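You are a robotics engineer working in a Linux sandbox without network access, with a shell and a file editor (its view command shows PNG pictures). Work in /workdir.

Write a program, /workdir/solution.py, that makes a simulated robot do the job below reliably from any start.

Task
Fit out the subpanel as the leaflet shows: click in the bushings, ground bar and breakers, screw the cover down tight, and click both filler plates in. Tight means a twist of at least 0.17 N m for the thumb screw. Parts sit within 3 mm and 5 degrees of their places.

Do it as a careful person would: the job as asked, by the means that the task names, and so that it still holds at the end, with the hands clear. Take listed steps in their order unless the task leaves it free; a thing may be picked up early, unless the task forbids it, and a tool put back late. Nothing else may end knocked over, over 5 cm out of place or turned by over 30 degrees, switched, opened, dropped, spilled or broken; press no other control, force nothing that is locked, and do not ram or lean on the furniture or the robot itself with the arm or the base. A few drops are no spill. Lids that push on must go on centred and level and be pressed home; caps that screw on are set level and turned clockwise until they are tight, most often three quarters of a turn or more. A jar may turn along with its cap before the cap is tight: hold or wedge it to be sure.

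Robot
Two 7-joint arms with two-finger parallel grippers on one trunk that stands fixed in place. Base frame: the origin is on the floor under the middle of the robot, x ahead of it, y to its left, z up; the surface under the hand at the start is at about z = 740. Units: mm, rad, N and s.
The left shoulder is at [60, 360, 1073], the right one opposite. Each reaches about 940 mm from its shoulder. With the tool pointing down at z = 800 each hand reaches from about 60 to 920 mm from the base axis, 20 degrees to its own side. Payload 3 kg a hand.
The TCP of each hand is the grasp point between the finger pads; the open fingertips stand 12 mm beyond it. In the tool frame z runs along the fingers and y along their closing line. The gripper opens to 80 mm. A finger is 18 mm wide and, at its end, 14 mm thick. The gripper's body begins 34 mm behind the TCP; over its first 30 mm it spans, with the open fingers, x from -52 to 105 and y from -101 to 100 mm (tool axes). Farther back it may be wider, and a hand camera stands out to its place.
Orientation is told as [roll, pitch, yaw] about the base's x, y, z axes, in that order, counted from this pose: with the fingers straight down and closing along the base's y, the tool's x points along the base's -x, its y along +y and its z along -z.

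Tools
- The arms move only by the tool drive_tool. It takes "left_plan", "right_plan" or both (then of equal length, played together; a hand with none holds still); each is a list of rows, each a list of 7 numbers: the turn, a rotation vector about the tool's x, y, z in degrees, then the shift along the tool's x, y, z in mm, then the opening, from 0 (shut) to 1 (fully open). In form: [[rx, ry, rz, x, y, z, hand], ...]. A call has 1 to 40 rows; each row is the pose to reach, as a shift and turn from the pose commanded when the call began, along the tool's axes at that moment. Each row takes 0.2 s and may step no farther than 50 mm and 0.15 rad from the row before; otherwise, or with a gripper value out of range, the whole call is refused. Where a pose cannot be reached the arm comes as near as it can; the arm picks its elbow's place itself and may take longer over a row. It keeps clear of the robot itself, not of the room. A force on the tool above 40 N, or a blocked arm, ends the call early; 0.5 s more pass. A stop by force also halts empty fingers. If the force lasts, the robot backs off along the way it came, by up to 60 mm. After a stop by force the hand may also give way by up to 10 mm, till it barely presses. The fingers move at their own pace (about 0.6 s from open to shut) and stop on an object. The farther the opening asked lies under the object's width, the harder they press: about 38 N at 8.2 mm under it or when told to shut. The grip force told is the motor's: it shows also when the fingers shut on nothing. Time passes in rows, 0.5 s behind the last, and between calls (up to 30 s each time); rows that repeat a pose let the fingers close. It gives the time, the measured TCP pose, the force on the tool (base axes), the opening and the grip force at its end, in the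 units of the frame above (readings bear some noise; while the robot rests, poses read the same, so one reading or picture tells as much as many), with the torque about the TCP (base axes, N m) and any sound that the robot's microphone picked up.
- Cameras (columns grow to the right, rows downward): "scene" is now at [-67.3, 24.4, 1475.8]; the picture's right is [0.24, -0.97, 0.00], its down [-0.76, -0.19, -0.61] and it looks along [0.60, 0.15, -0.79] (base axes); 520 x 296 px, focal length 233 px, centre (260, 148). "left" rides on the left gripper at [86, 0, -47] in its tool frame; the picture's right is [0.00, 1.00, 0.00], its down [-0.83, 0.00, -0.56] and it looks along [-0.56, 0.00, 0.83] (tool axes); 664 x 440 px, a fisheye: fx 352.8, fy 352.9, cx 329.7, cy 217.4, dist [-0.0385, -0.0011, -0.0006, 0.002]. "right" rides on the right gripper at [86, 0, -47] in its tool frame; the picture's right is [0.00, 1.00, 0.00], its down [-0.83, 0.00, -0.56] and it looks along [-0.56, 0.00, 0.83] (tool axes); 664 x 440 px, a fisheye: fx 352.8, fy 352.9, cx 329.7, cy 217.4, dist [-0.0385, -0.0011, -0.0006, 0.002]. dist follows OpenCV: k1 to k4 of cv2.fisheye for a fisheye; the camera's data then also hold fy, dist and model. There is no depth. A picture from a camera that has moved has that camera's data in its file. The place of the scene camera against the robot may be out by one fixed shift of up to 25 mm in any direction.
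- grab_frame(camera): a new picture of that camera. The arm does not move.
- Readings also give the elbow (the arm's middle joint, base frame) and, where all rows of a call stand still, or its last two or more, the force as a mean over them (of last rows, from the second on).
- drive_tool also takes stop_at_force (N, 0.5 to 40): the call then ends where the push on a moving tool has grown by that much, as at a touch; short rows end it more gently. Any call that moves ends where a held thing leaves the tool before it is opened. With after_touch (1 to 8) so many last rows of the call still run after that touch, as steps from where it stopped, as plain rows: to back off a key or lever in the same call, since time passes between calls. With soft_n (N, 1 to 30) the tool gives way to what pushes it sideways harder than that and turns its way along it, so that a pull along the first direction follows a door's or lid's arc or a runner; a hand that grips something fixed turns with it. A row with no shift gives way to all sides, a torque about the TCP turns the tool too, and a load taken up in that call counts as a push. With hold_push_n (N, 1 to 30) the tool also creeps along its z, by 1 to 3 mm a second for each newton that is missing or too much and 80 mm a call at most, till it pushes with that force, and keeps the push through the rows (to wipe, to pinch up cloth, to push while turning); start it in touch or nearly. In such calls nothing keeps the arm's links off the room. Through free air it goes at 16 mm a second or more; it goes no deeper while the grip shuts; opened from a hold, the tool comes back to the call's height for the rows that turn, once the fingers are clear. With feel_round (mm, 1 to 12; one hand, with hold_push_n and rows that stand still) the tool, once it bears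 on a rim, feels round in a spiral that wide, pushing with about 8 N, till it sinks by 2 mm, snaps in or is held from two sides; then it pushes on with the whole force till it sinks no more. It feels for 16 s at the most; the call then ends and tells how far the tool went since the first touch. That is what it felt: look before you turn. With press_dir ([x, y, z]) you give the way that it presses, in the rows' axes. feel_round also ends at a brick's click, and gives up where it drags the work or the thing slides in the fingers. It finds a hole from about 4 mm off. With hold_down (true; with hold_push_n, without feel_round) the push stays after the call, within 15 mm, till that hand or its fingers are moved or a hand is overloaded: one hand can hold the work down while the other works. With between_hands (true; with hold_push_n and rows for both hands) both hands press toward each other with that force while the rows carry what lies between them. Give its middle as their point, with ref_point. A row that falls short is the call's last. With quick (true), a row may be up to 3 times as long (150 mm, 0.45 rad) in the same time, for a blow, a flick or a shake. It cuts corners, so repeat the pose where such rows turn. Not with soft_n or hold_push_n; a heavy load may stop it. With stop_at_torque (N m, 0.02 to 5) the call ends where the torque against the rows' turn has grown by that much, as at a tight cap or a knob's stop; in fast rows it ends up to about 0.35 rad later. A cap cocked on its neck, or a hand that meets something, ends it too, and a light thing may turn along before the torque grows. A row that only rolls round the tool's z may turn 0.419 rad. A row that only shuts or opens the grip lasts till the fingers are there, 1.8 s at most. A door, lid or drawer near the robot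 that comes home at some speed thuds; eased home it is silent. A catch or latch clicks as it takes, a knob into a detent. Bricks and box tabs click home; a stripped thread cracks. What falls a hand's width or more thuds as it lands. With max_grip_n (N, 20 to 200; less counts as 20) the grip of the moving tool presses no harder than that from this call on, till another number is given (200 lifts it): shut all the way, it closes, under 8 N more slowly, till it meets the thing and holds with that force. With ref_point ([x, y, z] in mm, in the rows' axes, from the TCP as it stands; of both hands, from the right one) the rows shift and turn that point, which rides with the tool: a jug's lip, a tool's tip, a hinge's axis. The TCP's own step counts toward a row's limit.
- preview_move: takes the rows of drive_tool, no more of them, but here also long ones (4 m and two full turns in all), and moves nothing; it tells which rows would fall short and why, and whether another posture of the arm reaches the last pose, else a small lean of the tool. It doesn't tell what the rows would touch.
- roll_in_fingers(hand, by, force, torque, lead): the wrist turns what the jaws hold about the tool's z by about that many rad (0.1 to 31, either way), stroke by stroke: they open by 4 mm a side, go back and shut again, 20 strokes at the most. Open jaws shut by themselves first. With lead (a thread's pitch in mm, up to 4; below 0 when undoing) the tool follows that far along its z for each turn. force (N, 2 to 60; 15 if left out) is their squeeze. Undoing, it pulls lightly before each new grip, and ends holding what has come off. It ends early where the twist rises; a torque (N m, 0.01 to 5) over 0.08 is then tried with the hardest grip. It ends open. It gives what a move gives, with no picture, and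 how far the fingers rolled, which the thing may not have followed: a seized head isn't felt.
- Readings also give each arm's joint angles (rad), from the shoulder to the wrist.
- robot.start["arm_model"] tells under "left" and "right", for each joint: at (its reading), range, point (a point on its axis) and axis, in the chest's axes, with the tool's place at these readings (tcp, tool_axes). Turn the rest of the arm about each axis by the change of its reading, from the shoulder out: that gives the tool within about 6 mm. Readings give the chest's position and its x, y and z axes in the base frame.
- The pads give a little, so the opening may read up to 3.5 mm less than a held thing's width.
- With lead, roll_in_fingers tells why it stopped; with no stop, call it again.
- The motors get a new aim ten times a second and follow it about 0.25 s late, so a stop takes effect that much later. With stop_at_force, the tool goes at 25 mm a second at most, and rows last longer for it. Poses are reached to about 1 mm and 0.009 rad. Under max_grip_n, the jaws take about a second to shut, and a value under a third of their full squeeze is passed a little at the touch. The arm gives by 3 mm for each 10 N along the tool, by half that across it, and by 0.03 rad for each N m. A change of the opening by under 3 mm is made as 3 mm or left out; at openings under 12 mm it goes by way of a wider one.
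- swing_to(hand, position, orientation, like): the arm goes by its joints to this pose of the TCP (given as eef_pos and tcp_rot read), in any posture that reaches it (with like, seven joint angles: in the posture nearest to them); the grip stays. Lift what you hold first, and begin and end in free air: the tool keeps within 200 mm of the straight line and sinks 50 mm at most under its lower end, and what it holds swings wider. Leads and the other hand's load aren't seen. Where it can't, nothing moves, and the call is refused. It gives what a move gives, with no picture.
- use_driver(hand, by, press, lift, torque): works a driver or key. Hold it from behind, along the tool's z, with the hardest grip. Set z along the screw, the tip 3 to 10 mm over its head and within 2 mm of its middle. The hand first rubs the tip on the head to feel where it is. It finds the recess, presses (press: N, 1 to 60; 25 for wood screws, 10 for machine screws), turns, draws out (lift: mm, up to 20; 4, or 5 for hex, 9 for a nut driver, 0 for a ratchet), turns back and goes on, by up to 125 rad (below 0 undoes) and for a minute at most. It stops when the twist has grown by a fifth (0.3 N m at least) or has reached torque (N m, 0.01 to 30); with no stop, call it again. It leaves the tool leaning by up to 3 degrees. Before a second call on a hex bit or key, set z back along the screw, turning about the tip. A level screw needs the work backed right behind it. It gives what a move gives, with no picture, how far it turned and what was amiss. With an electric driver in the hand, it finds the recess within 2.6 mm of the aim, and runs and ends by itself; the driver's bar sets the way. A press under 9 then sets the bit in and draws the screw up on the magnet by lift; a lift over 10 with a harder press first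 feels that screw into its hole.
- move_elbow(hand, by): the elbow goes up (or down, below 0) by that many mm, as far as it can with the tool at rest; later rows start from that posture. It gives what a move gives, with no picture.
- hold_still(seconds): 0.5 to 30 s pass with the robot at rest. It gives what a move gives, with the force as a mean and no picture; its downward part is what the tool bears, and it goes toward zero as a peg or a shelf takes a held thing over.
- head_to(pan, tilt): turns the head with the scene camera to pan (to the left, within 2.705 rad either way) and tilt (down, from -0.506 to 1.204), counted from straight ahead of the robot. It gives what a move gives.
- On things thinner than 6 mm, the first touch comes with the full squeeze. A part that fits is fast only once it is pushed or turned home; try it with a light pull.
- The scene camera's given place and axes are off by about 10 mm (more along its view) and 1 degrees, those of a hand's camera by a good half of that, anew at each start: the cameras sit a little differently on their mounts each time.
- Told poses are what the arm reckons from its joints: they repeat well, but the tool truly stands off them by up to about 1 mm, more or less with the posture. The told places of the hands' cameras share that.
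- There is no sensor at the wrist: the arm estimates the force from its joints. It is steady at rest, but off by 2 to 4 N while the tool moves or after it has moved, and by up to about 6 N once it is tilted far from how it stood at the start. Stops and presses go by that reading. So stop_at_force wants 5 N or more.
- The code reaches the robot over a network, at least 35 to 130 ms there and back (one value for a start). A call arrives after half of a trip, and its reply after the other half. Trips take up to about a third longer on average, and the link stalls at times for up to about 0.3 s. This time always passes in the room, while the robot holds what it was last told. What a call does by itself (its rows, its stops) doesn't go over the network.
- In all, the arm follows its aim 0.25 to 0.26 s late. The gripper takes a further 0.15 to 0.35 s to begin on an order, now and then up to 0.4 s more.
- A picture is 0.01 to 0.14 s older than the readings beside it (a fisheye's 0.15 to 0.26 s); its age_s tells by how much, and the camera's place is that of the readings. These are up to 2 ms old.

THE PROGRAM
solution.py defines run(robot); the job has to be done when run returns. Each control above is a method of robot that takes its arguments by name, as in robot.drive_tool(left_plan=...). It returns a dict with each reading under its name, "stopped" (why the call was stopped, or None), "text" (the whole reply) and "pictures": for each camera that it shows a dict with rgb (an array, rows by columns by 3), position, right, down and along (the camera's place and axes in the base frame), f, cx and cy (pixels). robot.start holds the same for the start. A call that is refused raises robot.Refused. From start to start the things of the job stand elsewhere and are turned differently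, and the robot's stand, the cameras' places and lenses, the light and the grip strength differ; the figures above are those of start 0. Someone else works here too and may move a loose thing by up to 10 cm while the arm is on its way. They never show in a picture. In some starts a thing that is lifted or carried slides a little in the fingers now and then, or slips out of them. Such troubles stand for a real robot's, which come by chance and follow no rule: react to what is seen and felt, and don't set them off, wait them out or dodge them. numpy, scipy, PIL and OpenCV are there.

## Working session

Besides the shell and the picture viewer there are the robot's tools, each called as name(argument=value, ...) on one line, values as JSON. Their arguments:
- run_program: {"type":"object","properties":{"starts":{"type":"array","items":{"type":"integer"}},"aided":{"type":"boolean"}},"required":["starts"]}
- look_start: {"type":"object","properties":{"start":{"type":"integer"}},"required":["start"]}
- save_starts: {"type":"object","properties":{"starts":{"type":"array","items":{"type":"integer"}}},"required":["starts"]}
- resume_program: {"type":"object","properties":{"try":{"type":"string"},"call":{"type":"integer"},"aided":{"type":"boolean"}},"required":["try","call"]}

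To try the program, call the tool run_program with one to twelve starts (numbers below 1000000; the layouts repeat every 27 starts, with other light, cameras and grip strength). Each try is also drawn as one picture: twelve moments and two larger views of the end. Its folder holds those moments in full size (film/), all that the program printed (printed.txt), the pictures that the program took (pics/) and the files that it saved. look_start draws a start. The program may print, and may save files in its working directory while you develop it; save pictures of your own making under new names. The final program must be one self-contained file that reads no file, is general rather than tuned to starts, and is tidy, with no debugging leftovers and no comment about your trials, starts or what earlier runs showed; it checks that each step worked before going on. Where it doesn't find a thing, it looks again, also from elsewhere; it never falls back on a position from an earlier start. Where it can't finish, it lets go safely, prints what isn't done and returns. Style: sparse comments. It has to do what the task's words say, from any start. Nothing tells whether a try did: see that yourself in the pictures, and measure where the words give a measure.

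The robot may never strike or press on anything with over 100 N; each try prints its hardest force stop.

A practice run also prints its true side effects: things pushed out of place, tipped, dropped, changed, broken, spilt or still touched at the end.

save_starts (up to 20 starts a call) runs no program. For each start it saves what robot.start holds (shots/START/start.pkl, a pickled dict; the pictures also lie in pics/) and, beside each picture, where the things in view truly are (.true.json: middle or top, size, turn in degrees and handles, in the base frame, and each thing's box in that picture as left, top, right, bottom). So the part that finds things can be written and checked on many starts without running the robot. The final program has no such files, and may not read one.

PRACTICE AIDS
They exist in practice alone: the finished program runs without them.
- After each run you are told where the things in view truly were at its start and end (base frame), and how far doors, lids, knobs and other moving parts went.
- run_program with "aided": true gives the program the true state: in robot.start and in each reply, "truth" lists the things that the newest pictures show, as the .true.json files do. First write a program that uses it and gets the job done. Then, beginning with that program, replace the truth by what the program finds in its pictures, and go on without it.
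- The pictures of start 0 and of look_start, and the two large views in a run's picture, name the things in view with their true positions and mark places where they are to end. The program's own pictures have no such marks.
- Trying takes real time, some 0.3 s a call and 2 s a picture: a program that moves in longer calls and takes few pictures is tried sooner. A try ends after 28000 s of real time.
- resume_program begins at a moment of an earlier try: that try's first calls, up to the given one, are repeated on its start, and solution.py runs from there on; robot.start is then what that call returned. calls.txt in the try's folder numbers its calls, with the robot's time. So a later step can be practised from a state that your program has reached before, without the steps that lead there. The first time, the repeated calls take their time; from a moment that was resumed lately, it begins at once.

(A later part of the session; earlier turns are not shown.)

```bash
cd /workdir; cat src/f_plan.py
```

```text
# ---------------------------------------------------------------- grasps and seats

HOVER = 125.0
PLAY = 9.0
HAND_POINTS = np.vstack([solid.skin(9 if solid is not HAND[-1] else 16) for solid in HAND])
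HAND_CORNERS = np.vstack([solid.corners for solid in HAND[:3]])
BALL_POINTS = unit([p for p in itertools.product((-1, 0, 1), (-1, 0, 1), (-1, 0)) if any(p)])


@functools.lru_cache(None)
def finger_points(gap):
    return np.vstack([solid.skin(4.5) for solid in finger_solids(gap)])


def from_above(tips, x=0.0, y=0.0, flip=0):
    """The tool pointing down on a part and closing along its y, with the fingertips at that height."""
    return shift(x, y, tips + 12) @ turn(Z, flip * np.pi) @ pose(DOWN)


# The grasps that leave room for the fingers at each part's seat, with the width that they hold.
FITTING = {
    NARROW: [(from_above(41.7, 2, flip=flip), 42) for flip in (0, 1)],
    WIDE: [(from_above(41.7, flip=flip), 42) for flip in (0, 1)],
    BUSHING: [(from_above(18), 27.4)],
    BAR: [(from_above(8, x), 10) for x in (0, -8, 8)],
    SCREW: [(from_above(19.5), 24)],
    FILLER: [(from_above(8.3, 2.5, flip=flip), 24) for flip in (0, 1)],
    COVER: [(from_above(21.3, y=-44, flip=flip), 14) for flip in (0, 1)],
}
# The grasps by which a second hand may take a part over.
TAKING = {**FITTING, COVER: [], SCREW: [(from_above(17), 24)], BUSHING: [(from_above(12), 27.4)],
          BAR: [(from_above(4, x), 10) for x in (-15, 15, -30, 30, -42, 42)]}


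@functools.lru_cache(None)
def grasps(shape):
    """Tool poses in the shape's frame, with their widths, the skew that they bear, their costs, and a number
    shared by similar ones."""
    pad = np.array(list(itertools.product(np.arange(-8, 9, 2), [0], np.arange(-5, 12, 2))), np.float32)
    offsets = np.array([shift(-x, 0, -z) for x in (-6, -3, 0, 3, 6) for z in (-1, 2, 4, 6, 8, 10)])
    rows = [(T, width, 0, 0.1 * k, -1 - k) for k, (T, width) in enumerate(FITTING[shape])]
    ways = itertools.product(shape.pinches, (0,) if shape.round else (0, np.pi), np.arange(0, 360, 7.5) * DEG)
    for kind, ((centre, line, width, slack), flip, angle) in enumerate(ways):
        across = np.roll(line, 1)
        poses = pose(np.c_[np.cross(line, across), line, across], centre) @ turn(Z, flip) @ turn(Y, angle) @ offsets
        touch = np.array([shape.depth(apply(poses, pad + side * (width / 2 - 0.5) * Y)) < 0 for side in (1, -1)])
        for T, sides in zip(poses, touch.transpose(1, 0, 2)):
            if sides.sum(1).min() >= 6 and sides.sum() >= 20:
                contact = np.vstack([pad[side] for side in sides]).mean(0)
                lever = (apply(inv(T), shape.middle) - contact) * (1, 0, 1)
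                cost = 40 / sides.sum() + 0.02 * np.linalg.norm(lever) + 0.03 * np.linalg.norm(contact - 3 * Z)
                rows.append((T, width, slack * DEG, cost, kind))
    return [np.array(column) for column in zip(*rows)]


@dataclasses.dataclass(eq=False)
class Seat:
    name: str           # of the part that goes there
    shape: Shape
    place: str
    home: np.ndarray    # the part's pose there, in the box's frame
    ways: list = (np.eye(4),)   # poses in which it may be brought in, from home


def seats():
    """The leaflet's steps, as groups of seats that may be filled in any order."""
    spins = [turn(Z, a * DEG) for a in (90, -90, 80, -80, 100, -100)]
    bushings = [Seat(BUSHING.name, BUSHING, f"hole {k + 1}", shift(x, y, 4.5), spins) for k, (x, y) in enumerate(KNOCKOUTS)]
    bar = Seat(BAR.name, BAR, "its clips", shift(0, -75, 11), list(shift(0, -1, 0) @ turn(X, -12 * DEG) @ BAR.alike))
    breakers = [Seat(f"{colour} {shape.name}", shape, f"slot {slots[0] + 1}", shift(SLOTS[list(slots)].mean(), 0, 26))
                for colour, shape, slots in BREAKERS]
    cover = Seat(COVER.name, COVER, "the box", shift(0, 0, 61))
    screws = [Seat(SCREW.name, SCREW, f"corner {k + 1}", shift(x, y, 58), list(shift(0, 0, 4) @ SCREW.alike))
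              for k, (x, y) in enumerate(CORNERS)]
    fillers = [Seat(FILLER.name, FILLER, f"slot {k + 1}", shift(SLOTS[k], 0, 65.5)) for k in (10, 11)]
    return [bushings, *([seat] for seat in (bar, *breakers, cover)), screws, *([seat] for seat in fillers)]


# ---------------------------------------------------------------- planning

@dataclasses.dataclass(eq=False)
class Stop:
    """A tool pose for an arm, with the pose and posture from which it is approached, and the thing in hand."""
    arm: object
    T: np.ndarray
    before: np.ndarray
    q: np.ndarray
    cost: float
    hold: np.ndarray = None     # the thing's pose in the tool's frame
    width: float = 0.0
    opening: float = 0.0        # of the fingers, when clear of the thing
    seat: Seat = None


def awkwardness(poses):
    return 1.2 * np.arccos((-poses[..., 2, 2]).clip(-1, 1)) ** 2


def in_chunks(order, size, most):
    return [order[k:k + size] for k in range(0, min(len(order), most), size)]


def hands_apart(A, gap_a, B, gap_b):
    """How much two hands have to spare beyond a safe distance."""
    spare = np.inf
    for (T, gap), (U, other_gap) in (((A, gap_a), (B, gap_b)), ((B, gap_b), (A, gap_a))):
        fingers, body = (apply(inv(U) @ T, points) for points in (finger_points(gap), HAND_POINTS))
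        for points, solids, safe in ((fingers, finger_solids(other_gap), 2.5), (fingers, HAND, 6), (body, HAND, 8)):
            spare = min(spare, min(solid.depth(points).min() for solid in solids) - safe)
    return spare


def arms_apart(arm, q, other, other_q):
    """The gap between two arms, for postures of the first."""
    def balls(kinematics, postures):
        centres, radii = kinematics.balls(postures)
        hand = apply(kinematics.forward(postures)[0], [(0, -65, -70), (0, 65, -70), (85, 0, -65), (0, 0, -15)])
        return np.concatenate([centres, hand], axis=1), np.r_[radii, 55, 55, 30, 35]
    (a, ra), (b, rb) = balls(arm.kinematics, q), balls(other.kinematics, np.atleast_2d(other_q))
    gaps = np.linalg.norm(a[:, :, None] - b[:, None], axis=3) - ra[:, None] - rb
    return gaps[:, :-4].min((1, 2)), gaps.min((1, 2))


class Planner:
    """Finds grasps, places and ways for one thing among all the others."""

    def __init__(self, scene, arms, thing=None, without=(), banned=()):
        self.scene, self.arms, self.thing, self.banned = scene, arms, thing, banned
        self.others = [t for t in scene.things if t is not thing and t not in without]
        self.wide = scene.fixed.on(COARSE).with_things(self.others).widened(22)
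        self.random = np.random.default_rng(len(banned))

    def reliefs(self):
        relief = self.scene.fixed.on(FINE).with_things(self.others)
        return relief.widened(2), relief.widened(4), relief.widened(9)

    def crowding(self, poses, opening, own=None):
        """A cost for each tool pose that grows as the hand nears other things; infinite where it would touch."""
        tight, safe, roomy = self.reliefs
        cost, left = np.full(len(poses), np.inf), np.arange(len(poses))
        fingers = finger_points(round(opening))
        checks = [(safe, HAND_CORNERS, 3), (tight, fingers[::7], 1.8), (safe, HAND_POINTS[::9], 3),
                  (tight, fingers, 1.8), (safe, HAND_POINTS, 3)]
        if own:
            checks[2:2] = [(own, finger_points(round(opening - 6.5)), 0.2), (own, fingers, 0.2), (own, HAND_POINTS, 3)]
        for relief, points, least in checks:
            left = left[relief.clearance(apply(poses[left], points)) > least]
        cost[left] = (np.clip(3 - roomy.clearance(apply(poses[left], fingers[::2])), 0, 4) * 0.1
                      + np.clip(12 - roomy.clearance(apply(poses[left], HAND_POINTS[::2])), 0, 12) * 0.06)
        return cost

    def arm_room(self, arm, q):
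        centres, radii = arm.kinematics.balls(q)
        room = self.wide.clearance((centres[:, :, None] + radii[:, None, None] * BALL_POINTS).reshape(len(q), -1, 3))
        from_base = np.linalg.norm((centres[:, 3:] - arm.kinematics.points[0])[..., :2], axis=2).min(1) - 170
        return np.minimum(room, np.minimum(from_base, centres[:, 3:, 0].min(1) - 110))

    def reach(self, arm, poses, before=None):
        """Postures from which these tool poses are approached, and their costs; infinite if there is none."""
        before = raised(poses, HOVER) if before is None else before
        kinematics, cost = arm.kinematics, np.full(len(poses), np.inf)
        q, ok = kinematics.solve(poses)
        for side, T in self.banned:
            ok &= [side != arm.side or np.any(np.array(apart(T, U)) > (25, 0.3)) for U in poses]
        if ok.any():
            low = q[ok]
            q[ok], fine = kinematics.refine(before[ok], low)
            spare = np.minimum(*(np.minimum(p - kinematics.low, kinematics.high - p).min(1) for p in (low, q[ok])))
            fine &= (self.arm_room(arm, low) > 5) & (np.abs(q[ok] - low).max(1) < 0.9)
            cost[ok] = np.where(fine, 3 * np.clip(0.45 - spare, 0, 1) + np.abs(low[:, 2]) * 0.3
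                                + 2 * np.clip(0.3 - np.abs(np.sin(low[:, 5])), 0, 1), np.inf)
        return q, cost

    def ways(self, arm, goal):
        """Clear ways from the arm's posture to another, each as the postures to swing through."""
        kinematics, other = arm.kinematics, next(a for a in self.arms if a is not arm)
        points = [HAND_CORNERS, HAND_POINTS[::8], finger_points(round(arm.gap))[::12]]
        points = np.vstack(points + ([apply(arm.hold, arm.thing.shape.skin)] if arm.thing else []))

        def room(q):
            return np.min([self.wide.clearance(apply(kinematics.forward(q)[0], points)), self.arm_room(arm, q),
                           arms_apart(arm, q, other, other.q)[1] - 10], axis=0)

        def lifted(q, height):
            T = kinematics.forward(q[None])[0]
            return kinematics.refine(shift(-0.3 * height * (T[0, 0, 3] > 650), 0, height) @ T, q[None], 12)[0][0]

        def split(a, b):
            p = kinematics.forward(np.linspace(a, b, 13))[0][:, :3, 3]
            bent = np.linalg.norm(p - np.linspace(p[0], p[-1], 13), axis=1).max()
            if bent < 110 and p[:, 2].min() > min(p[0, 2], p[-1, 2]) - 25:
                return [b]
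            return split(a, (a + b) / 2) + split((a + b) / 2, b)

        least = min(15, room(np.array([arm.q, goal])).min() - 4)
        middle = (arm.q + goal) / 2
        options = itertools.chain(
            [[]], ([lifted(middle, h)] for h in (50, 120)),
            ([lifted(arm.q, h), lifted(goal, h)] for h in (60, 130, 220)),
            ([lifted(arm.q, 100), lifted(middle + self.random.normal(0, 0.3, 7), 150), lifted(goal, 100)] for _ in range(40)))
        for vias in options:
            legs = list(itertools.pairwise([arm.q, *vias, goal]))
            if all(room(np.linspace(a, b, int(np.abs(b - a).max() / 0.04) + 4)).min() > least for a, b in legs):
                yield [q for a, b in legs for q in split(a, b)]

    def viewpoint(self, arm, eye, target):
        """A tool pose and posture that put the arm's camera at the eye and turn it to the target."""
        along = unit(target - eye)
        right = unit(np.cross(along, Y))
        camera = pose(np.c_[right, np.cross(along, right), along], eye)
        poses = np.array([camera @ turn(Z, roll * DEG) @ turn(X, nod * DEG) @ inv(CAMERA)
                          for roll in range(0, 360, 30) for nod in (0, 12)])
        q, cost = self.reach(arm, poses, poses)
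        cost += 0.2 * np.abs(q - arm.q).sum(1) + 0.5 * awkwardness(poses)
        cost[self.wide.clearance(apply(poses, np.vstack([HAND_POINTS, finger_points(80)]))) < 25] = np.inf
        if np.isfinite(cost.min()):
            return poses[cost.argmin()], q[cost.argmin()]

    def picks(self, T, fitting=False, skewed=False):
        """Ways to take the thing up from a pose, the best first. A skewed hand turns the thing as it closes."""
        shape = self.thing.shape
        local, widths, slacks, costs, kinds = grasps(shape)
        turns, index = np.divmod(np.arange(shape.symmetry * len(local)), len(local))
        poses = T @ shape.alike[turns] @ local[index]
        good = (poses[:, 2, 2] < -0.15) & (np.abs(poses[:, 2, 1]) < (0.45 if not shape.round or abs(T[2, 2]) > 0.9 else 0.1))
        good &= (kinds[index] < 0) | (not fitting or shape is SCREW)
        good = np.flatnonzero(good)
        if skewed and len(good):
            good = self.random.choice(good, 60000)
        turns, index, poses = turns[good], index[good], poses[good]
        cost, openings = costs[index] + awkwardness(poses), widths[index] + PLAY
        if skewed:
            yaw, lean = self.random.uniform(-1, 1, (2, len(poses))) * [slacks[index], np.minimum(slacks[index], 0.35)]
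            skews = Rotation.from_rotvec(yaw[:, None] * Z) * Rotation.from_rotvec(lean[:, None] * np.cross(poses[:, :3, 1], Z))
            poses[:, :3, :3] = skews.as_matrix() @ poses[:, :3, :3]
            openings = np.minimum(openings + 8 * np.rint(self.random.uniform(0, 1 + 5 * np.abs(yaw))), 79)
            cost = cost + 1 + np.abs(yaw) + 2 * np.abs(lean)
        middle = apply(T, shape.middle)
        own = Relief(Grid(middle - shape.radius - 10, middle + shape.radius + 10, 0.5)).with_things([Thing(shape, T)])
        near = np.array([arm.kinematics.may_reach(poses) for arm in self.arms])
        cost[~near.any(0)] = np.inf
        for opening in np.unique(openings):
            some = np.flatnonzero(np.isfinite(cost) & (openings == opening))
            cost[some] += self.crowding(poses[some], opening, own)
        picks = []
        for arm, within in zip(self.arms, near):
            order = np.argsort(cost)[:np.isfinite(cost).sum()]
            order = order[within[order]]
            groups = kinds[index[order]] * 100 + turns[order]
            rank = np.array([np.sum(groups[:k] == group) for k, group in enumerate(groups[:4000])], int)
            for chosen in (order[:4000][rank == 0][:300], order[:4000][rank > 0][::-1][:300]):
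                postures, strain = self.reach(arm, poses[chosen])
                strain += 0.001 * np.clip(-arm.sign * middle[1], 0, None)
                picks += [Stop(arm, poses[k], raised(poses[k], HOVER), q, cost[k] + extra, inv(local[index[k]]),
                               widths[index[k]], openings[k])
                          for k, q, extra in zip(chosen, postures, strain) if np.isfinite(extra)]
                if np.isfinite(strain).sum() > 5:
                    break
        return sorted(picks, key=lambda pick: pick.cost)

    def to_seat(self, arm, hold, width, seats):
        """The best way to bring the held thing into one of the seats, if its hold allows that."""
        shape = self.thing.shape
        if shape is not SCREW:
            spin = shape.alike if shape.round else [np.eye(4)]
            errors = [inv(T) @ S @ inv(hold) for T, w in FITTING[shape] for S in spin if abs(w - width) < 1]
            if not any(np.linalg.norm(rotvec(E)) < 0.09 and np.all(np.abs(E[:3, 3]) < (4, 3, 2.2)) for E in errors):
                return None
        options = [(seat, self.scene.box.T @ seat.home @ T @ inv(hold)) for seat in seats for T in seat.ways]
        poses = np.array([T for _, T in options])
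        postures, cost = self.reach(arm, poses)
        cost += np.array([0.02 * k for seat in seats for k in range(len(seat.ways))]) * (shape is not SCREW)
        if shape is SCREW:
            cost += self.crowding(poses, width + PLAY) + 2 * awkwardness(poses)
        k = cost.argmin()
        if np.isfinite(cost[k]):
            return Stop(arm, poses[k], raised(poses[k], HOVER), postures[k], cost[k], hold, width, width + PLAY,
                        options[k][0])

    def direct(self, T, seats):
        """A pick from this pose that goes straight into a seat."""
        best, known = None, {}
        for pick in self.picks(T, fitting=True):
            key = (pick.arm, pick.hold.round(1).tobytes())
            if best and pick.cost > best.cost or key not in known and len(known) > 30:
                break
            if key not in known:
                known[key] = self.to_seat(pick.arm, pick.hold, pick.width, seats)
            if known[key] and (not best or pick.cost + known[key].cost < best.cost):
                best = dataclasses.replace(pick, cost=pick.cost + known[key].cost)
        return best

    def rests_for(self, hold, width, upright):
        """The ways of resting in which a hand with this hold can set the thing down, each with a cost."""
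        shape, found = self.thing.shape, []
        for k, rest in enumerate(shape.rests[:1] if upright else shape.rests):
            for T in rest @ (shape.alike if shape.symmetry > 1 and abs(rest[2, 2]) < 0.9 else shape.alike[:1]):
                T = shape.settled(T, 0)
                tool = T @ inv(hold)
                if abs(tool[2, 1]) < 0.2 and tool[2, 2] < -0.1:
                    body, tips = (apply(tool, points)[:, 2].min() for points in (HAND_CORNERS, finger_points(round(width))))
                    if body > 4 and tips > -0.5:
                        unsteady = k == 0 and shape is SCREW or k > 2
                        found.append((awkwardness(tool) + 4 / body + (k > 0) + 3 * unsteady, raised(T, max(0, 2 - tips))))
        return sorted(found, key=lambda rest: rest[0])

    def spots(self):
        """Free places on the table, with a cost that favours room and nearness to both arms."""
        taken = (self.reliefs[0].on(TABLE).heights > 0) | ~self.scene.open
        taken[:15] = True
        places = Grid((250, -560), (700, 620), 30).points(TABLE_Z).reshape(-1, 3)
        room = TABLE.read(ndimage.distance_transform_edt(~taken) * TABLE.cell, places) - self.thing.shape.radius
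        cost = np.linalg.norm(places[:, :2] - (390, self.scene.box.T[1, 3] / 2), axis=1) / 250 + np.clip(70 - room, 0, 70) / 30
        return places[room > 12], cost[room > 12]

    def to_table(self, arm, hold, width, upright=False, wanted=None, away=None):
        """A way to set the held thing down, in a pose that is wanted, or away from a place."""
        places, costs = self.spots
        if away is not None:
            distance = np.linalg.norm(places[:, :2] - away[:2], axis=1)
            costs = 0.5 * costs + 10 * (distance < 190) + (np.abs(places[:, 1] - self.scene.box.T[1, 3] / 2) < 150)
        yaws = np.array([turn(Z, a * DEG) for a in range(0, 360, 15)])
        for _, rest in self.rests_for(hold, width, upright)[:2]:
            k, j = np.divmod(np.arange(len(places) * len(yaws)), len(yaws))
            poses = (yaws @ rest @ inv(hold))[j]
            poses[:, :3, 3] += places[k]
            cost, tries = costs[k] + self.random.random(len(k)) * 0.4, 0
            for some in in_chunks(np.argsort(cost), 250, 3000):
                total = cost[some] + self.crowding(raised(poses[some], 0.8), width + PLAY + 6) * 2
                some, total = some[np.isfinite(total)], total[np.isfinite(total)]
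                postures, strain = self.reach(arm, poses[some])
                for n in np.argsort(total + strain)[:min(np.isfinite(strain).sum(), 6)]:
                    T, tries = poses[some[n]], tries + 1
                    if not wanted or wanted(T @ hold):
                        return Stop(arm, T, raised(T, HOVER), postures[n], total[n] + strain[n], hold, width, width + PLAY + 3)
                if tries > 15:
                    break

    def takes(self, hold, width):
        """Grasps by which the other hand can take the thing over, each with a cost."""
        shape, giver, found = self.thing.shape, inv(hold), []
        for (T, w), S in itertools.product(TAKING[shape], shape.alike[::max(1, shape.symmetry // 12)]):
            if (S @ T)[:3, 2] @ giver[:3, 2] > 0.35:
                continue
            spare = np.inf
            for back, opened in ((0, False), (0, True), (12, True), (30, True), (60, True)):
                off, more = shift(0, 0, -back), opened * (PLAY + 3)
                spare = min(spare, hands_apart(giver, round(width), S @ T @ off, round(w + more)))
                if spare > 0 and opened:
                    spare = min(spare, hands_apart(giver @ off, round(width + more), S @ T, round(w)))
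                if spare <= 0:
                    break
            if spare > 0:
                found.append((2 / (1 + spare) + 0.02 * abs(T[0, 3]), S @ T, w))
        return sorted(found, key=lambda take: take[0])

    def to_hand(self, arm, hold, width):
        """Where both hands meet to pass the thing over: the giver's stop and the taker's."""
        other = next(a for a in self.arms if a is not arm)
        for _, take, taken_width in self.takes(hold, width)[:4]:
            poses = np.tile(np.eye(4), (6000, 1, 1))
            poses[:, :3, :3] = Rotation.random(len(poses), rng=self.random).as_matrix()
            poses = poses @ shift(-self.thing.shape.middle)
            poses[:, :3, 3] += self.random.uniform((380, -100, 930), (520, 100, 1000), (len(poses), 3))
            tools = poses @ inv(hold), poses @ take
            cost = -sum(T[:, :3, 2] @ unit((0.25, -0.7 * a.sign, -0.65)) for T, a in zip(tools, (arm, other)))
            for some in in_chunks(np.argsort(cost), 150, 900):
                back = [T[some] @ shift(0, 0, -110) for T in tools]
                (q, strain), (other_q, other_strain) = (
                    self.reach(a, T[some], B) for a, T, B in zip((arm, other), tools, back))
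                total = cost[some] + strain + other_strain
                for n in np.argsort(total)[:np.isfinite(total).sum()]:
                    give, grab = (T[some[n]] for T in tools)
                    there = [a.kinematics.refine(T[None], p[n:n + 1])[0] for a, T, p in ((arm, give, q), (other, grab, other_q))]
                    room = min(self.wide.clearance(apply(T, HAND_POINTS)) for T in (give, grab))
                    if room > 50 and min(arms_apart(arm, there[0], other, there[1])[0],
                                         arms_apart(other, there[1], arm, there[0])[0]) > 10:
                        return (Stop(arm, give, back[0][n], there[0][0], total[n], hold, width, width + PLAY + 3),
                                Stop(other, grab, back[1][n], other_q[n], total[n], inv(take), taken_width,
                                     taken_width + PLAY + 3))

    def turning(self, picks):
        """The picks after which the thing can be stood upright, the best first."""
        rated = [(pick.cost + rests[0][0], k) for k, pick in enumerate(picks[:400] if self.thing.shape is not SCREW else ())
                 for rests in [self.rests_for(pick.hold, pick.width, True)] if rests]
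        return [picks[k] for _, k in sorted(rated)]

    def passing(self, picks):
        """The picks after which the other hand can take the thing over, the best first."""
        if self.thing.shape in (NARROW, WIDE) and abs(self.thing.T[2, 1]) < 0.7 and self.thing.T[2, 2] > -0.7:
            return []
        rated = []
        for k, pick in enumerate(picks[:60]):
            rated += [(pick.cost + take[0], k) for take in self.takes(pick.hold, pick.width)[:1]]
            if len(rated) >= 8:
                break
        return [picks[k] for _, k in sorted(rated)]

    def onward(self, arm, hold, width, seats, passed=False):
        """What to do next with the held thing, as one stop or as the two stops of a pass."""
        def promising(T):
            picks = self.picks(T)
            return (any(pick.T[2, 2] > -0.95 for pick in self.turning(picks)[:3]) or self.passing(picks)
                    or self.direct(T, seats))

        pick = Stop(arm, None, None, None, 0, hold, width)
        return (self.to_seat(arm, hold, width, seats)
                or self.turning([pick]) and self.to_table(arm, hold, width, True, lambda T: self.direct(T, seats))
                or not passed and self.passing([pick]) and self.to_hand(arm, hold, width)
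                or self.to_table(arm, hold, width, wanted=promising) or self.to_table(arm, hold, width))

    def first_pick(self, seats, skewed=False):
        """The pick that takes the thing farthest on its way into a seat, or None."""
        picks = self.picks(self.thing.T, skewed=skewed)
        for pick in self.turning(picks)[:4]:
            if self.to_table(pick.arm, pick.hold, pick.width, True, lambda T: self.direct(T, seats)):
                return pick
        for pick in self.passing(picks)[:3] if not skewed else ():
            if self.to_hand(pick.arm, pick.hold, pick.width):
                return pick
        return self.moving(picks)

    def moving(self, picks):
        """The best of the picks for just putting the thing elsewhere."""
        rated = [(pick.cost + rests[0][0], k) for k, pick in enumerate(picks[:100])
                 for rests in [self.rests_for(pick.hold, pick.width, False)] if rests]
        return next((picks[k] for _, k in sorted(rated)[:5] if self.to_table(picks[k].arm, picks[k].hold, picks[k].width)), None)

    def blockers(self):
        """The loose things whose removal would let a hand at the thing."""
        def free_without(things):
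            planner = Planner(self.scene, self.arms, self.thing, things, self.banned)
            return planner.picks(self.thing.T) or planner.picks(self.thing.T, skewed=True)

        def distance(other):
            return np.linalg.norm(other.middle - self.thing.middle) - other.shape.radius

        near = sorted((t for t in self.scene.loose if t is not self.thing and distance(t) < 140), key=distance)
        if not near or not free_without(near):
            return []
        for other in near[::-1]:
            if len(near) > 1 and free_without([t for t in near if t is not other]):
                near.remove(other)
        return near


def choose(scene, arms, seats, banned=()):
    """The thing to handle next for these seats, its pick, and the thing that it is to make room for, if any."""
    planners = [Planner(scene, arms, t, banned=banned) for t in scene.loose if t.name == seats[0].name]
    direct = [(pick, p.thing) for p in planners for pick in [p.direct(p.thing.T, seats)] if pick]
    if direct:
        pick, thing = min(direct, key=lambda option: option[0].cost)
        return thing, pick, None
    for skewed in (False, True):
        for planner in planners:
            pick = planner.first_pick(seats, skewed)
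            if pick:
                return planner.thing, pick, None
    queue, seen = [(p, p.thing) for p in planners], [p.thing for p in planners]
    for planner, goal in queue:
        for thing in planner.blockers() if len(seen) < 12 else ():
            if thing not in seen:
                other = Planner(scene, arms, thing, banned=banned)
                pick = other.moving(other.picks(thing.T)) or other.moving(other.picks(thing.T, skewed=True))
                if pick:
                    return thing, pick, goal
                queue.append((other, goal))
                seen.append(thing)
```

```bash
cd /workdir; cat src/g_job.py
```

```text
# ---------------------------------------------------------------- the job

def view_pose(x, y, height, heading, slant):
    """The tool pose that has the hand's camera at this place, looking that far off the vertical."""
    return (shift(x, y, TABLE_Z + height) @ turn(Z, heading * DEG) @ turn(Y, (34.2 - slant) * DEG) @ pose(DOWN)
            @ shift(-CAMERA[:3, 3]))


CALIBRATION = ([(370 - 86 * np.cos(a * DEG), 100 - 86 * np.sin(a * DEG), 167, a, 34.2) for a in (-90, 0, 90, 180)]
               + [(370 + 50 * np.cos(a * DEG), 100 + 50 * np.sin(a * DEG), 240, a, 0) for a in (135, 45, -45, -135)])
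OVERVIEW = {
    "left": [(570, 100, 330, -90, 5), (780, 80, 410, 180, 5), (820, 300, 410, 180, 0), (800, 520, 400, 180, 10),
             (600, 330, 330, 90, 10), (600, 620, 330, -90, 10), (330, 560, 330, 0, 20), (330, 320, 330, 0, 25)],
    "right": [(330, -80, 330, 30, 20), (570, -100, 330, 90, 10), (790, -90, 410, 180, 5), (850, -280, 410, 180, -5),
              (830, -500, 400, 180, 10), (600, -330, 330, -90, 5), (600, -580, 330, 90, 20), (330, -320, 330, 0, 25),
              (330, -560, 330, 20, 20)],
}
IN_THE_PADS = [1, 3, 5]     # a held thing can only turn about the closing line and slide along the pads


def rings(*radii):
    return [(0, 0)] + [(r * np.cos(a), r * np.sin(a)) for k, r in enumerate(radii)
                       for a in (np.arange(6) + k / 2) * np.pi / 3]


# How each part goes in: the height over its seat at which it is still free, the height under which it has
# entered, and the offsets to try in the box's frame.
Entry = collections.namedtuple("Entry", "free entered offsets")
ENTRIES = {
    BUSHING: Entry(10, 3.8, rings(1.3, 2.5)),
    BAR: Entry(15, 6.3, [(0, 0), (1.4, 0), (-1.4, 0), (0, -1.5), (2.8, -0.7), (-2.8, -0.7), (1.4, -1.5), (-1.4, -1.5)]),
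    NARROW: Entry(14, 3.5, rings(1.3, 2.5)),
    WIDE: Entry(14, 3.5, rings(1.3, 2.5)),
    COVER: Entry(22, 2.0, rings(1.2, 2.4)),
    SCREW: Entry(13, 4.8, rings(1.7, 3.2)),
    FILLER: Entry(9, 3.5, rings(1.0, 2.0)),
}


class Job:
    def __init__(self, robot):
        self.robot, self.scene, self.banned = robot, Scene(), []
        self.arms = [Arm(robot, side) for side in ("left", "right")]
        self.groups = seats()

    def other(self, arm):
        return next(a for a in self.arms if a is not arm)

    def planner(self):
        return Planner(self.scene, self.arms, next((a.thing for a in self.arms if a.thing), None), banned=self.banned)

    # ------------------------------------------------------------ getting about

    def swing(self, arm, T, q):
        for _ in range(4):
            way = next(itertools.islice(self.planner().ways(arm, q), _, None), None)
            if way is None:
                break
            try:
                for via in way[:-1]:
                    arm.swing(arm.kinematics.forward(via[None])[0][0], via)
                arm.swing(T, q)
            except self.robot.Refused:
                continue
            if apart(arm.T, T)[0] < 12:
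                return
        raise Trouble(f"the {arm.side} arm finds no clear way")

    def park(self, arm):
        T = shift(300, 680 * arm.sign, 1080) @ pose(DOWN)
        if apart(arm.T, T)[0] > 30:
            self.swing(arm, T, arm.kinematics.solve(T)[0][0])

    def travel(self, arm, T, q):
        self.park(self.other(arm))
        self.swing(arm, T, q)

    def clear_off(self, arm):
        """Lifts a hand, with whatever it holds, well over the work."""
        height = np.clip(TABLE_Z + 170 - arm.T[2, 3], 0, HOVER)
        if height > 5 and arm.go(raised(arm.T, min(25, height)), 8, stop_at_force=20):
            arm.rise(height - min(25, height))

    # ------------------------------------------------------------ looking

    def pictures_from(self, arm, places):
        views = []
        for T, q in places:
            try:
                self.travel(arm, T, q)
            except Lost:
                raise
            except Trouble:
                continue
            views.append(arm.look())
        return views

    def survey(self):
        """Pictures of the whole table; the first round also shows how the cameras sit."""
        views = []
        for arm in self.arms:
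            fresh = not arm.mount.any()
            poses = np.array([view_pose(*place) for place in CALIBRATION * fresh + OVERVIEW[arm.side]])
            postures, found = arm.kinematics.solve(poses)
            mine = self.pictures_from(arm, zip(poses[found], postures[found]))
            if fresh:
                arm.calibrate(mine)
            views += mine
        if not self.scene.box and not self.scene.find_large(views):
            raise Trouble("the box or its cover is not to be seen")
        self.scene.find_parts(views)
        for place in self.scene.doubtful(views)[:6]:
            if self.scene.lacking():
                self.look_round(place)

    def look_round(self, place):
        """Looks at a place from several sides and brings the scene up to date there."""
        planner, target, views = self.planner(), np.r_[place[:2], TABLE_Z], []
        start = planner.random.uniform(0, 2 * np.pi)
        for arm in sorted(self.arms, key=lambda a: -a.sign * (place[1] - 20)):
            for radius, height in ((100, 270), (200, 330)):
                for a in start + np.arange(5) * 0.4 * np.pi:
                    eye = target + (radius * np.cos(a), radius * np.sin(a), height)
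                    found = len(views) < 5 and planner.viewpoint(arm, eye, target)
                    views += self.pictures_from(arm, [found] if found else [])
            if len(views) >= 3:
                break
        if views:
            self.scene.find_parts(views, target)

    def look_at_load(self, arm):
        """Measures how the thing sits in the hand."""
        thing, view = arm.thing, arm.look()
        taken = taken_by([t for t in self.scene.things if t is not thing], [view])
        freedom = np.kron(np.eye(2), arm.T[:3, :3])[:, IN_THE_PADS]
        T, share = fit(thing.shape, arm.T @ arm.hold, taken, freedom, (4, 2.5, 1.5, 1))
        self.note("load", thing, T, share, inv(arm.T) @ T @ inv(arm.hold))

    def locate_box(self, arm):
        """The box's pose as this arm sees it from where it stands."""
        scene, view = self.scene, arm.look()
        if arm.thing:
            arm.thing.T = arm.T @ arm.hold
        taken = taken_by(scene.fitted + scene.loose, [view])
        T, share = fit(BOX, scene.box.T, taken, reaches=(4, 2.5, 1.5))
        self.note("box", scene.box, T, share, inv(scene.box.T) @ T)
        return T if share > 0.3 and apart(T, scene.box.T)[0] < 5 else scene.box.T

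    def note(self, *_):
        pass

    # ------------------------------------------------------------ handling

    def grip(self, thing, stop, goal):
        arm = stop.arm
        error = inv(arm.T) @ goal
        arm.set_fingers(0)
        if not arm.holds(stop.width):
            arm.set_fingers(stop.opening)
            raise Trouble(f"the {arm.side} hand did not get hold of the {thing.name}")
        slid = np.zeros(6)
        slid[IN_THE_PADS] = np.r_[rotvec(error), error[:3, 3]][IN_THE_PADS]
        arm.thing, arm.hold, arm.width = thing, twist(slid) @ stop.hold, stop.width

    def release(self, arm, opening):
        arm.thing.T = arm.T @ arm.hold
        arm.thing = None
        arm.set_fingers(opening)

    def pick(self, thing, stop):
        arm, planned, name = stop.arm, thing.T, thing.name
        self.travel(arm, stop.before, stop.q)
        arm.opening = stop.opening
        arm.go(stop.before)
        if not self.scene.confirm(thing, [arm.look()]):
            raise Trouble(f"the {name} is not where it was")
        self.note("pick", thing, thing.T, thing.share, inv(planned) @ thing.T)
        moved = thing.T @ inv(planned) if not thing.shape.round or abs(planned[2, 2]) < 0.9 else shift(thing.T[:3, 3] - planned[:3, 3])
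        goal = moved @ stop.T
        if thing.name != name or np.any(np.array(apart(goal, stop.T)) > (4, 0.08)):
            return False
        arm.go(raised(goal, 75))
        if not arm.lower(goal):
            raise Trouble(f"the {arm.side} hand met something on its way to the {name}")
        self.grip(thing, stop, goal)
        arm.rise(15, 5)
        arm.rise(HOVER - 15, 25)
        self.look_at_load(arm)
        return True

    def put_down(self, stop):
        arm, thing = stop.arm, stop.arm.thing
        self.travel(arm, stop.before, stop.q)
        arm.go(raised(stop.T, 75), 25)
        if not arm.lower(raised(stop.T, 6)):
            raise Trouble(f"the {thing.name} met something on its way down")
        arm.rise(-8, 1.5, stop_at_force=5)
        self.release(arm, stop.opening)
        thing.T = thing.shape.settled(stop.T @ stop.hold, TABLE_Z)
        arm.rise(30, 8)
        arm.rise(HOVER - 30)

    def pass_over(self, give, take):
        giver, taker, thing = give.arm, take.arm, give.arm.thing
        self.travel(giver, give.T, give.q)
        giver.settle(give.T)
        self.swing(taker, take.before, take.q)
        taker.opening = take.opening
        goal = giver.T @ giver.hold @ inv(take.hold)
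        taker.settle(goal @ shift(0, 0, -45))
        self.note("pass", thing, taker.look() and giver.T @ giver.hold, 0, np.eye(4))
        if not taker.lower(goal):
            taker.step(shift(0, 0, -100), 20)
            raise Trouble("the hands met in passing")
        self.grip(thing, take, goal)
        self.release(giver, give.opening)
        giver.step(shift(0, 0, -25), 8)
        giver.step(shift(0, 0, -75))
        taker.step(shift(0, 0, -30), 10)
        self.park(giver)
        self.look_at_load(taker)

    # ------------------------------------------------------------ fitting

    def enter(self, arm, goal, box):
        """Feels the held part into its seat, trying a little aside where it doesn't go in."""
        shape = arm.thing.shape
        entry = ENTRIES[shape]
        if shape in (NARROW, WIDE):
            beside = shift(3 * box[:3, 0]) @ goal
            arm.settle(raised(beside, 72))
            if not arm.lower(raised(beside, 20)):
                return False
        else:
            arm.settle(raised(goal, 72))
            if not arm.lower(raised(goal, entry.free + 3)):
                return False
        for offset in entry.offsets:
            aim = shift(box[:3, :2] @ offset) @ goal
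            arm.settle(raised(aim, entry.free))
            arm.feel(entry.free + 4)
            height = arm.T[2, 3] - goal[2, 3]
            self.note("feel", arm.thing, None, height, inv(box) @ arm.T @ inv(goal) @ box)
            if height < entry.entered:
                return True
            arm.rise(max(entry.free - height, 0) + 2, 5)
        return False

    def press(self, arm, force):
        """Pushes down till the part clicks or the force is reached."""
        arm.rise(-force / 2.2 - 3, 1.5, stop_at_force=force)
        self.note("press", None, None, arm.clicked, arm.T)
        return arm.clicked

    def press_home(self, arm, T, top):
        """Presses a part that lies in its seat with the shut fingertips."""
        planner = self.planner()
        poses = np.array([T @ from_above(top, flip=flip) for flip in (0, 1)])
        postures, cost = planner.reach(arm, poses)
        k = (cost + np.abs(postures - arm.q).sum(1)).argmin()
        if not np.isfinite(cost[k]):
            return False
        if np.abs(postures[k] - arm.q).max() > 0.5:
            self.clear_off(arm)
            self.travel(arm, raised(poses[k], HOVER), postures[k])
        arm.go(raised(poses[k], 50))
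        arm.set_fingers(0)
        arm.lower(raised(poses[k], 9))
        arm.feel(14)
        self.note("touch", None, None, arm.T[2, 3] - poses[k][2, 3], arm.T)
        self.press(arm, 32)
        arm.rise(25, 10)
        return arm.clicked

    def screw_down(self, arm, T):
        """Turns a screw that stands in its hole till it is tight."""
        upright = np.array([T @ S @ from_above(21) for S in SCREW.alike])
        postures, cost = self.planner().reach(arm, upright)
        k = (cost + np.abs(postures[:, 6])).argmin()
        self.travel(arm, raised(upright[k], HOVER), postures[k])
        arm.opening = 36
        arm.go(raised(upright[k], 30))
        arm.settle(raised(upright[k], 15))
        if not arm.lower(upright[k]):
            raise Trouble("the fingers met the screw")
        for _ in range(4):
            arm.read(self.robot.roll_in_fingers(hand=arm.side, by=20, torque=0.22, lead=1.0))
            self.note("roll", None, None, arm.stopped, arm.T)
            if arm.stopped:
                break
        arm.set_fingers(0)
        tight = not arm.send([turn(Z, 0.03 * k) for k in range(1, 21)], stop_at_torque=0.35) and arm.stopped
        self.note("twist", None, None, arm.stopped, arm.T)
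        arm.set_fingers(36)
        return tight

    def install(self, stop, box=None):
        arm, thing, shape = stop.arm, stop.arm.thing, stop.seat.shape
        self.travel(arm, stop.before, stop.q)
        box = self.locate_box(arm) if box is None else box
        goal = box @ inv(self.scene.box.T) @ stop.T
        arm.clicked = False
        if not self.enter(arm, goal, box):
            raise Trouble(f"the {thing.name} does not go into {stop.seat.place}")
        if shape in (NARROW, WIDE, FILLER, BUSHING) and not arm.clicked:
            self.press(arm, 16 if shape is BUSHING else 32)
        arm.rise(1.5)
        self.release(arm, stop.width + (6 if shape is BAR else 7))
        arm.step(shift(0, 0, -30), 6) if shape is BAR else arm.rise(30, 6)
        seated = box @ stop.seat.home
        done = arm.clicked or shape is COVER
        if shape is BAR:
            arm.rise(25)
            done = self.press_home(arm, seated @ shift(0, 2, 0) @ turn(Z, np.pi / 2), 16)
        elif shape is BUSHING and not done:
            done = self.press_home(arm, seated @ turn(Z, np.pi / 2), 23)
        elif shape is SCREW:
            self.clear_off(arm)
            done = self.screw_down(arm, shift(*thing.T[:2, 3], seated[2, 3] + 6))
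        self.clear_off(arm)
        thing.T = self.scene.box.T @ stop.seat.home
        self.scene.loose.remove(thing)
        self.scene.fitted.append(thing)
        if not done:
            print(f"the {thing.name} in {stop.seat.place} did not click or tighten")

    # ------------------------------------------------------------ the order of work

    def advance(self, group):
        """Takes one part a step on its way into one of a group's seats."""
        choice = choose(self.scene, self.arms, group, self.banned)
        if not choice:
            raise Trouble(f"no hand can get at a {group[0].name}")
        thing, stop, hindered = choice
        self.focus, self.attempt, arm, box = thing.middle, stop, stop.arm, None
        if thing.shape is COVER:
            seat = Planner(self.scene, self.arms, thing).to_seat(arm, stop.hold, stop.width, group)
            if seat:
                self.travel(arm, seat.before, seat.q)
                box = self.locate_box(arm)
        if not self.pick(thing, stop):
            return
        planner = self.planner()
        if hindered:
            stop = planner.to_table(arm, arm.hold, arm.width, away=hindered.middle)
        else:
            stop = planner.onward(arm, arm.hold, arm.width, group)
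        if isinstance(stop, tuple):
            self.pass_over(*stop)
            arm = self.other(arm)
            stop = planner.onward(arm, arm.hold, arm.width, group, passed=True)
        if not stop:
            raise Trouble(f"there is nowhere to take the {thing.name}")
        self.attempt = stop
        if stop.seat:
            self.install(stop, box)
            group.remove(stop.seat)
        else:
            self.put_down(stop)

    def recover(self, trouble):
        print(trouble)
        for arm in self.arms:
            if arm.thing and not arm.holds(arm.width):
                self.focus = arm.T[:3, 3]
                self.scene.loose.remove(arm.thing)
                arm.thing = None
        for arm in self.arms:
            self.clear_off(arm)
        for arm in self.arms:
            if arm.thing:
                self.put_down(self.planner().to_table(arm, arm.hold, arm.width))
        self.look_round(self.focus)

    def run(self):
        if not self.scene.box:
            self.survey()
        while self.groups:
            troubles = 0
            for _ in range(12 * len(self.groups[0])):
                if not self.groups[0] or troubles > 3:
                    break
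                try:
                    self.advance(self.groups[0])
                except Trouble as trouble:
                    troubles += 1
                    self.recover(trouble)
            for seat in self.groups.pop(0):
                print(f"not done: {seat.name} in {seat.place}")
        for arm in self.arms:
            self.park(arm)


def run(robot):
    Job(robot).run()
```

View /workdir/start0/pics/000_scene.png

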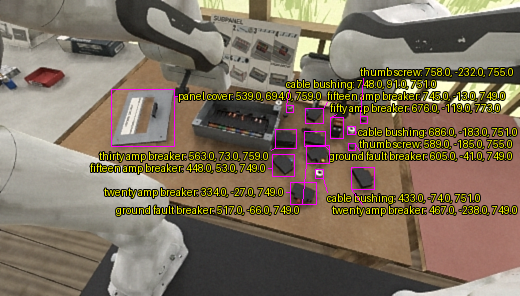

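```bash
cd /workdir; cat runs/022_start43/printed.txt | head -120; head -40 runs/022_start43/calls.txt | cut -c1-200
```

```text
   refused swing_to it found no way there; nothing moved
   refused swing_to it found no way there; nothing moved
   refused swing_to it found no way there; nothing moved
   refused swing_to it found no way there; nothing moved
== call 104 t=155 wall=173 bushing
  pick bushing right [ 700. -367.  770.] tilt 0 w 27.4 
   [108|31] pick 1.0 [0.1 0.1 0. ] [0.  0.  0.1] truth-est [-0.  -0.2 -0.5] tilt 0
   [115|32] load 0.9 [-0.8 -0.   0.1] [0.  0.3 0. ] truth-est [-0.2 -0.1 -0. ] tilt 0
  install  right [661. -60. 774.] tilt 0 w 27.4 hole 4
   [118|33] box 0.95 [-0.2 -0.7  0. ] [0.  0.  0.1]
   [127|33] feel 2.2 [ 0.3 -0.8  2.2] [0.  0.  0.5]
   [128|33] press False [89.4 70.6 35. ]
   [136|33] touch 0.7 [89.8 70.8 40.2]
      [137] drive_tool heard: snap
   [137|33] press True [89.6 71.  39.3]
== call 140 t=236 wall=232 bushing
  pick bushing right [ 748. -309.  770.] tilt 0 w 27.4 
   [144|34] pick 1.0 [-0.2 -0.2  0. ] [ 0.   0.  -0.2] truth-est [ 0.3  0.8 -0.5] tilt 0
   [151|35] load 0.87 [-1.5  0.   0.2] [ 0.   0.6 -0. ] truth-est [-0.1 -0.6 -0.1] tilt 0
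  install  right [661.  -0. 774.] tilt 0 w 27.4 hole 3
   [154|36] box 0.91 [ 0.3 -0.9  0. ] [0.  0.  0.1]
   [162|36] feel 0.8 [-0.5  0.2  1. ] [-0.2 -0.1 -0.2]
      [163] drive_tool heard: snap
   [163|36] press True [29.8 69.7 33.6]
== call 168 t=276 wall=265 bushing
  pick bushing right [ 770. -246.  770.] tilt 0 w 27.4 
   [172|37] pick 0.89 [-0.4  0.1  0. ] [ 0.   0.  -0.2] truth-est [ 0.8  0.3 -0.5] tilt 0
   [179|38] load 0.93 [-1.1 -0.   0.4] [-0.   0.8 -0. ] truth-est [-0.9 -0.4  0.5] tilt 0
  install  right [660.  60. 773.] tilt 0 w 27.4 hole 2
   [182|39] box 0.9 [ 0.4 -0.7  0. ] [0.  0.  0.1]
   [191|39] feel 0.4 [-0.8  0.3  0.6] [-0.2  0.2 -0.2]
      [192] drive_tool heard: snap
   [192|39] press True [-30.3  69.1  33. ]
== call 197 t=316 wall=305 bushing
  pick bushing right [799. -96. 770.] tilt 0 w 27.4 
   [201|40] pick 0.94 [-0.9  0.1  0. ] [0.  0.  0.6] truth-est [ 0.8  0.3 -0.5] tilt 0
   [208|41] load 0.0 [-0.  0. -0.] [-0.  0. -0.] truth-est [ 0.3 -0.2  0.6] tilt 0
  install  right [661. 120. 774.] tilt 0 w 27.4 hole 1
   [211|42] box 0.88 [ 0.4 -0.9  0. ] [0.  0.  0.1]
   [220|42] feel 0.8 [-0.3  0.3  0.6] [-0.2  0.3 -0. ]
      [221] drive_tool heard: snap
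   [221|42] press True [-90.1  70.1  34.3]
      [224] drive_tool stopped in row 4 (right hand): the force on the tool passed its limit at 40 N (the readings are from after the stop); the commanded pose is now the measured one
== call 226 t=354 wall=338 ground bar
  pick ground bar left [737. 202. 756.] tilt 14 w 16 
   [233|43] pick 0.68 [-0.6  0.   0.8] [ 0.  -0.2 -0. ] truth-est [ 0.9 -0.7  0. ] tilt 90
   [240|44] load 0.0 [ 0. -0.  0.] [0. 0. 0.] truth-est [-0.3 -0.7  0. ] tilt 90
  pass_over  right [477.   5. 981.] tilt 47 w 10 
   [251|45] pass 0 [0. 0. 0.] [0. 0. 0.] truth-est [ 0.7 -0.4  0.9] tilt 47
      [257] drive_tool heard: thud
      [257] drive_tool stopped in row 3 (right hand): the held thing left the tool; the commanded pose is now the measured one
the ground bar slipped out of the right hand
== call 274 t=431 wall=414 ground bar
  pick ground bar right [352.  82. 755.] tilt 0 w 16 
   [278|51] pick 0.55 [-0.1 -0.  -0.6] [ 0.  -1.6 -0. ] truth-est [-0.5 -0.5  0. ] tilt 90
   [285|52] load 0.68 [ 2.1 -0.  -3.6] [-0.   4.4 -0. ] truth-est [-2.4  0.3 -5.4] tilt 90
  pass_over  left [512.  24. 976.] tilt 45 w 10 
   [296|53] pass 0 [0. 0. 0.] [0. 0. 0.] truth-est [ 0.7 -0.2  0.6] tilt 45
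   [306|54] load 0.0 [ 0. -0. -0.] [-0. -0.  0.] truth-est [ 0.5  0.1 -0.2] tilt 45
  put_down  left [333.  19. 756.] tilt 0 w 10 
   refused swing_to it found no way there; nothing moved
== call 315 t=500 wall=476 ground bar
  pick ground bar right [370.  40. 760.] tilt 0 w 10 
   [322|55] pick 0.93 [-2.4 -0.4  0. ] [-0.   0.   0.1] truth-est [0.9 0.6 0. ] tilt 0
   [329|56] load 0.8 [-1.   0.   0.1] [-0.  -0.1 -0. ] truth-est [ 2.   0.8 -0.1] tilt 1
  install  right [518.  30. 770.] tilt 12 w 10 its clips
   [332|57] box 0.8 [ 0.3 -0.6  0. ] [0.  0.  0.1]
   [339|57] feel 3.83 [-0.8  0.6  4.2] [0.3 0.1 0.1]
   [351|57] touch 1.2 [  0.7 -73.   40.2]
      [352] drive_tool heard: snap
   [352|57] press True [  0.4 -72.5  39.1]
END call 355 t 565.2 wall 526
1 2.3 s swing_to
2 5.0 s swing_to
3 6.0 s hold_still
4 6.2 s grab_frame
5 9.1 s swing_to
6 10.2 s hold_still
7 10.3 s grab_frame
8 15.4 s swing_to
9 16.5 s hold_still
10 16.6 s grab_frame
11 20.9 s swing_to
12 22.0 s hold_still
13 22.1 s grab_frame
14 25.1 s swing_to
15 28.1 s swing_to
16 29.2 s hold_still
17 29.3 s grab_frame
18 31.1 s swing_to
19 32.2 s hold_still
20 32.2 s grab_frame
21 34.1 s swing_to
22 35.2 s hold_still
23 35.3 s grab_frame
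24 37.6 s swing_to
25 38.7 s hold_still
26 38.8 s grab_frame
27 41.9 s swing_to
28 43.0 s hold_still
29 43.1 s grab_frame
30 45.4 s swing_to
31 46.5 s hold_still
32 46.6 s grab_frame
33 48.2 s swing_to
34 49.3 s hold_still
35 49.4 s grab_frame
36 57.2 s swing_to
37 58.3 s hold_still
38 58.4 s grab_frame
39 62.7 s swing_to
40 63.9 s hold_still
```

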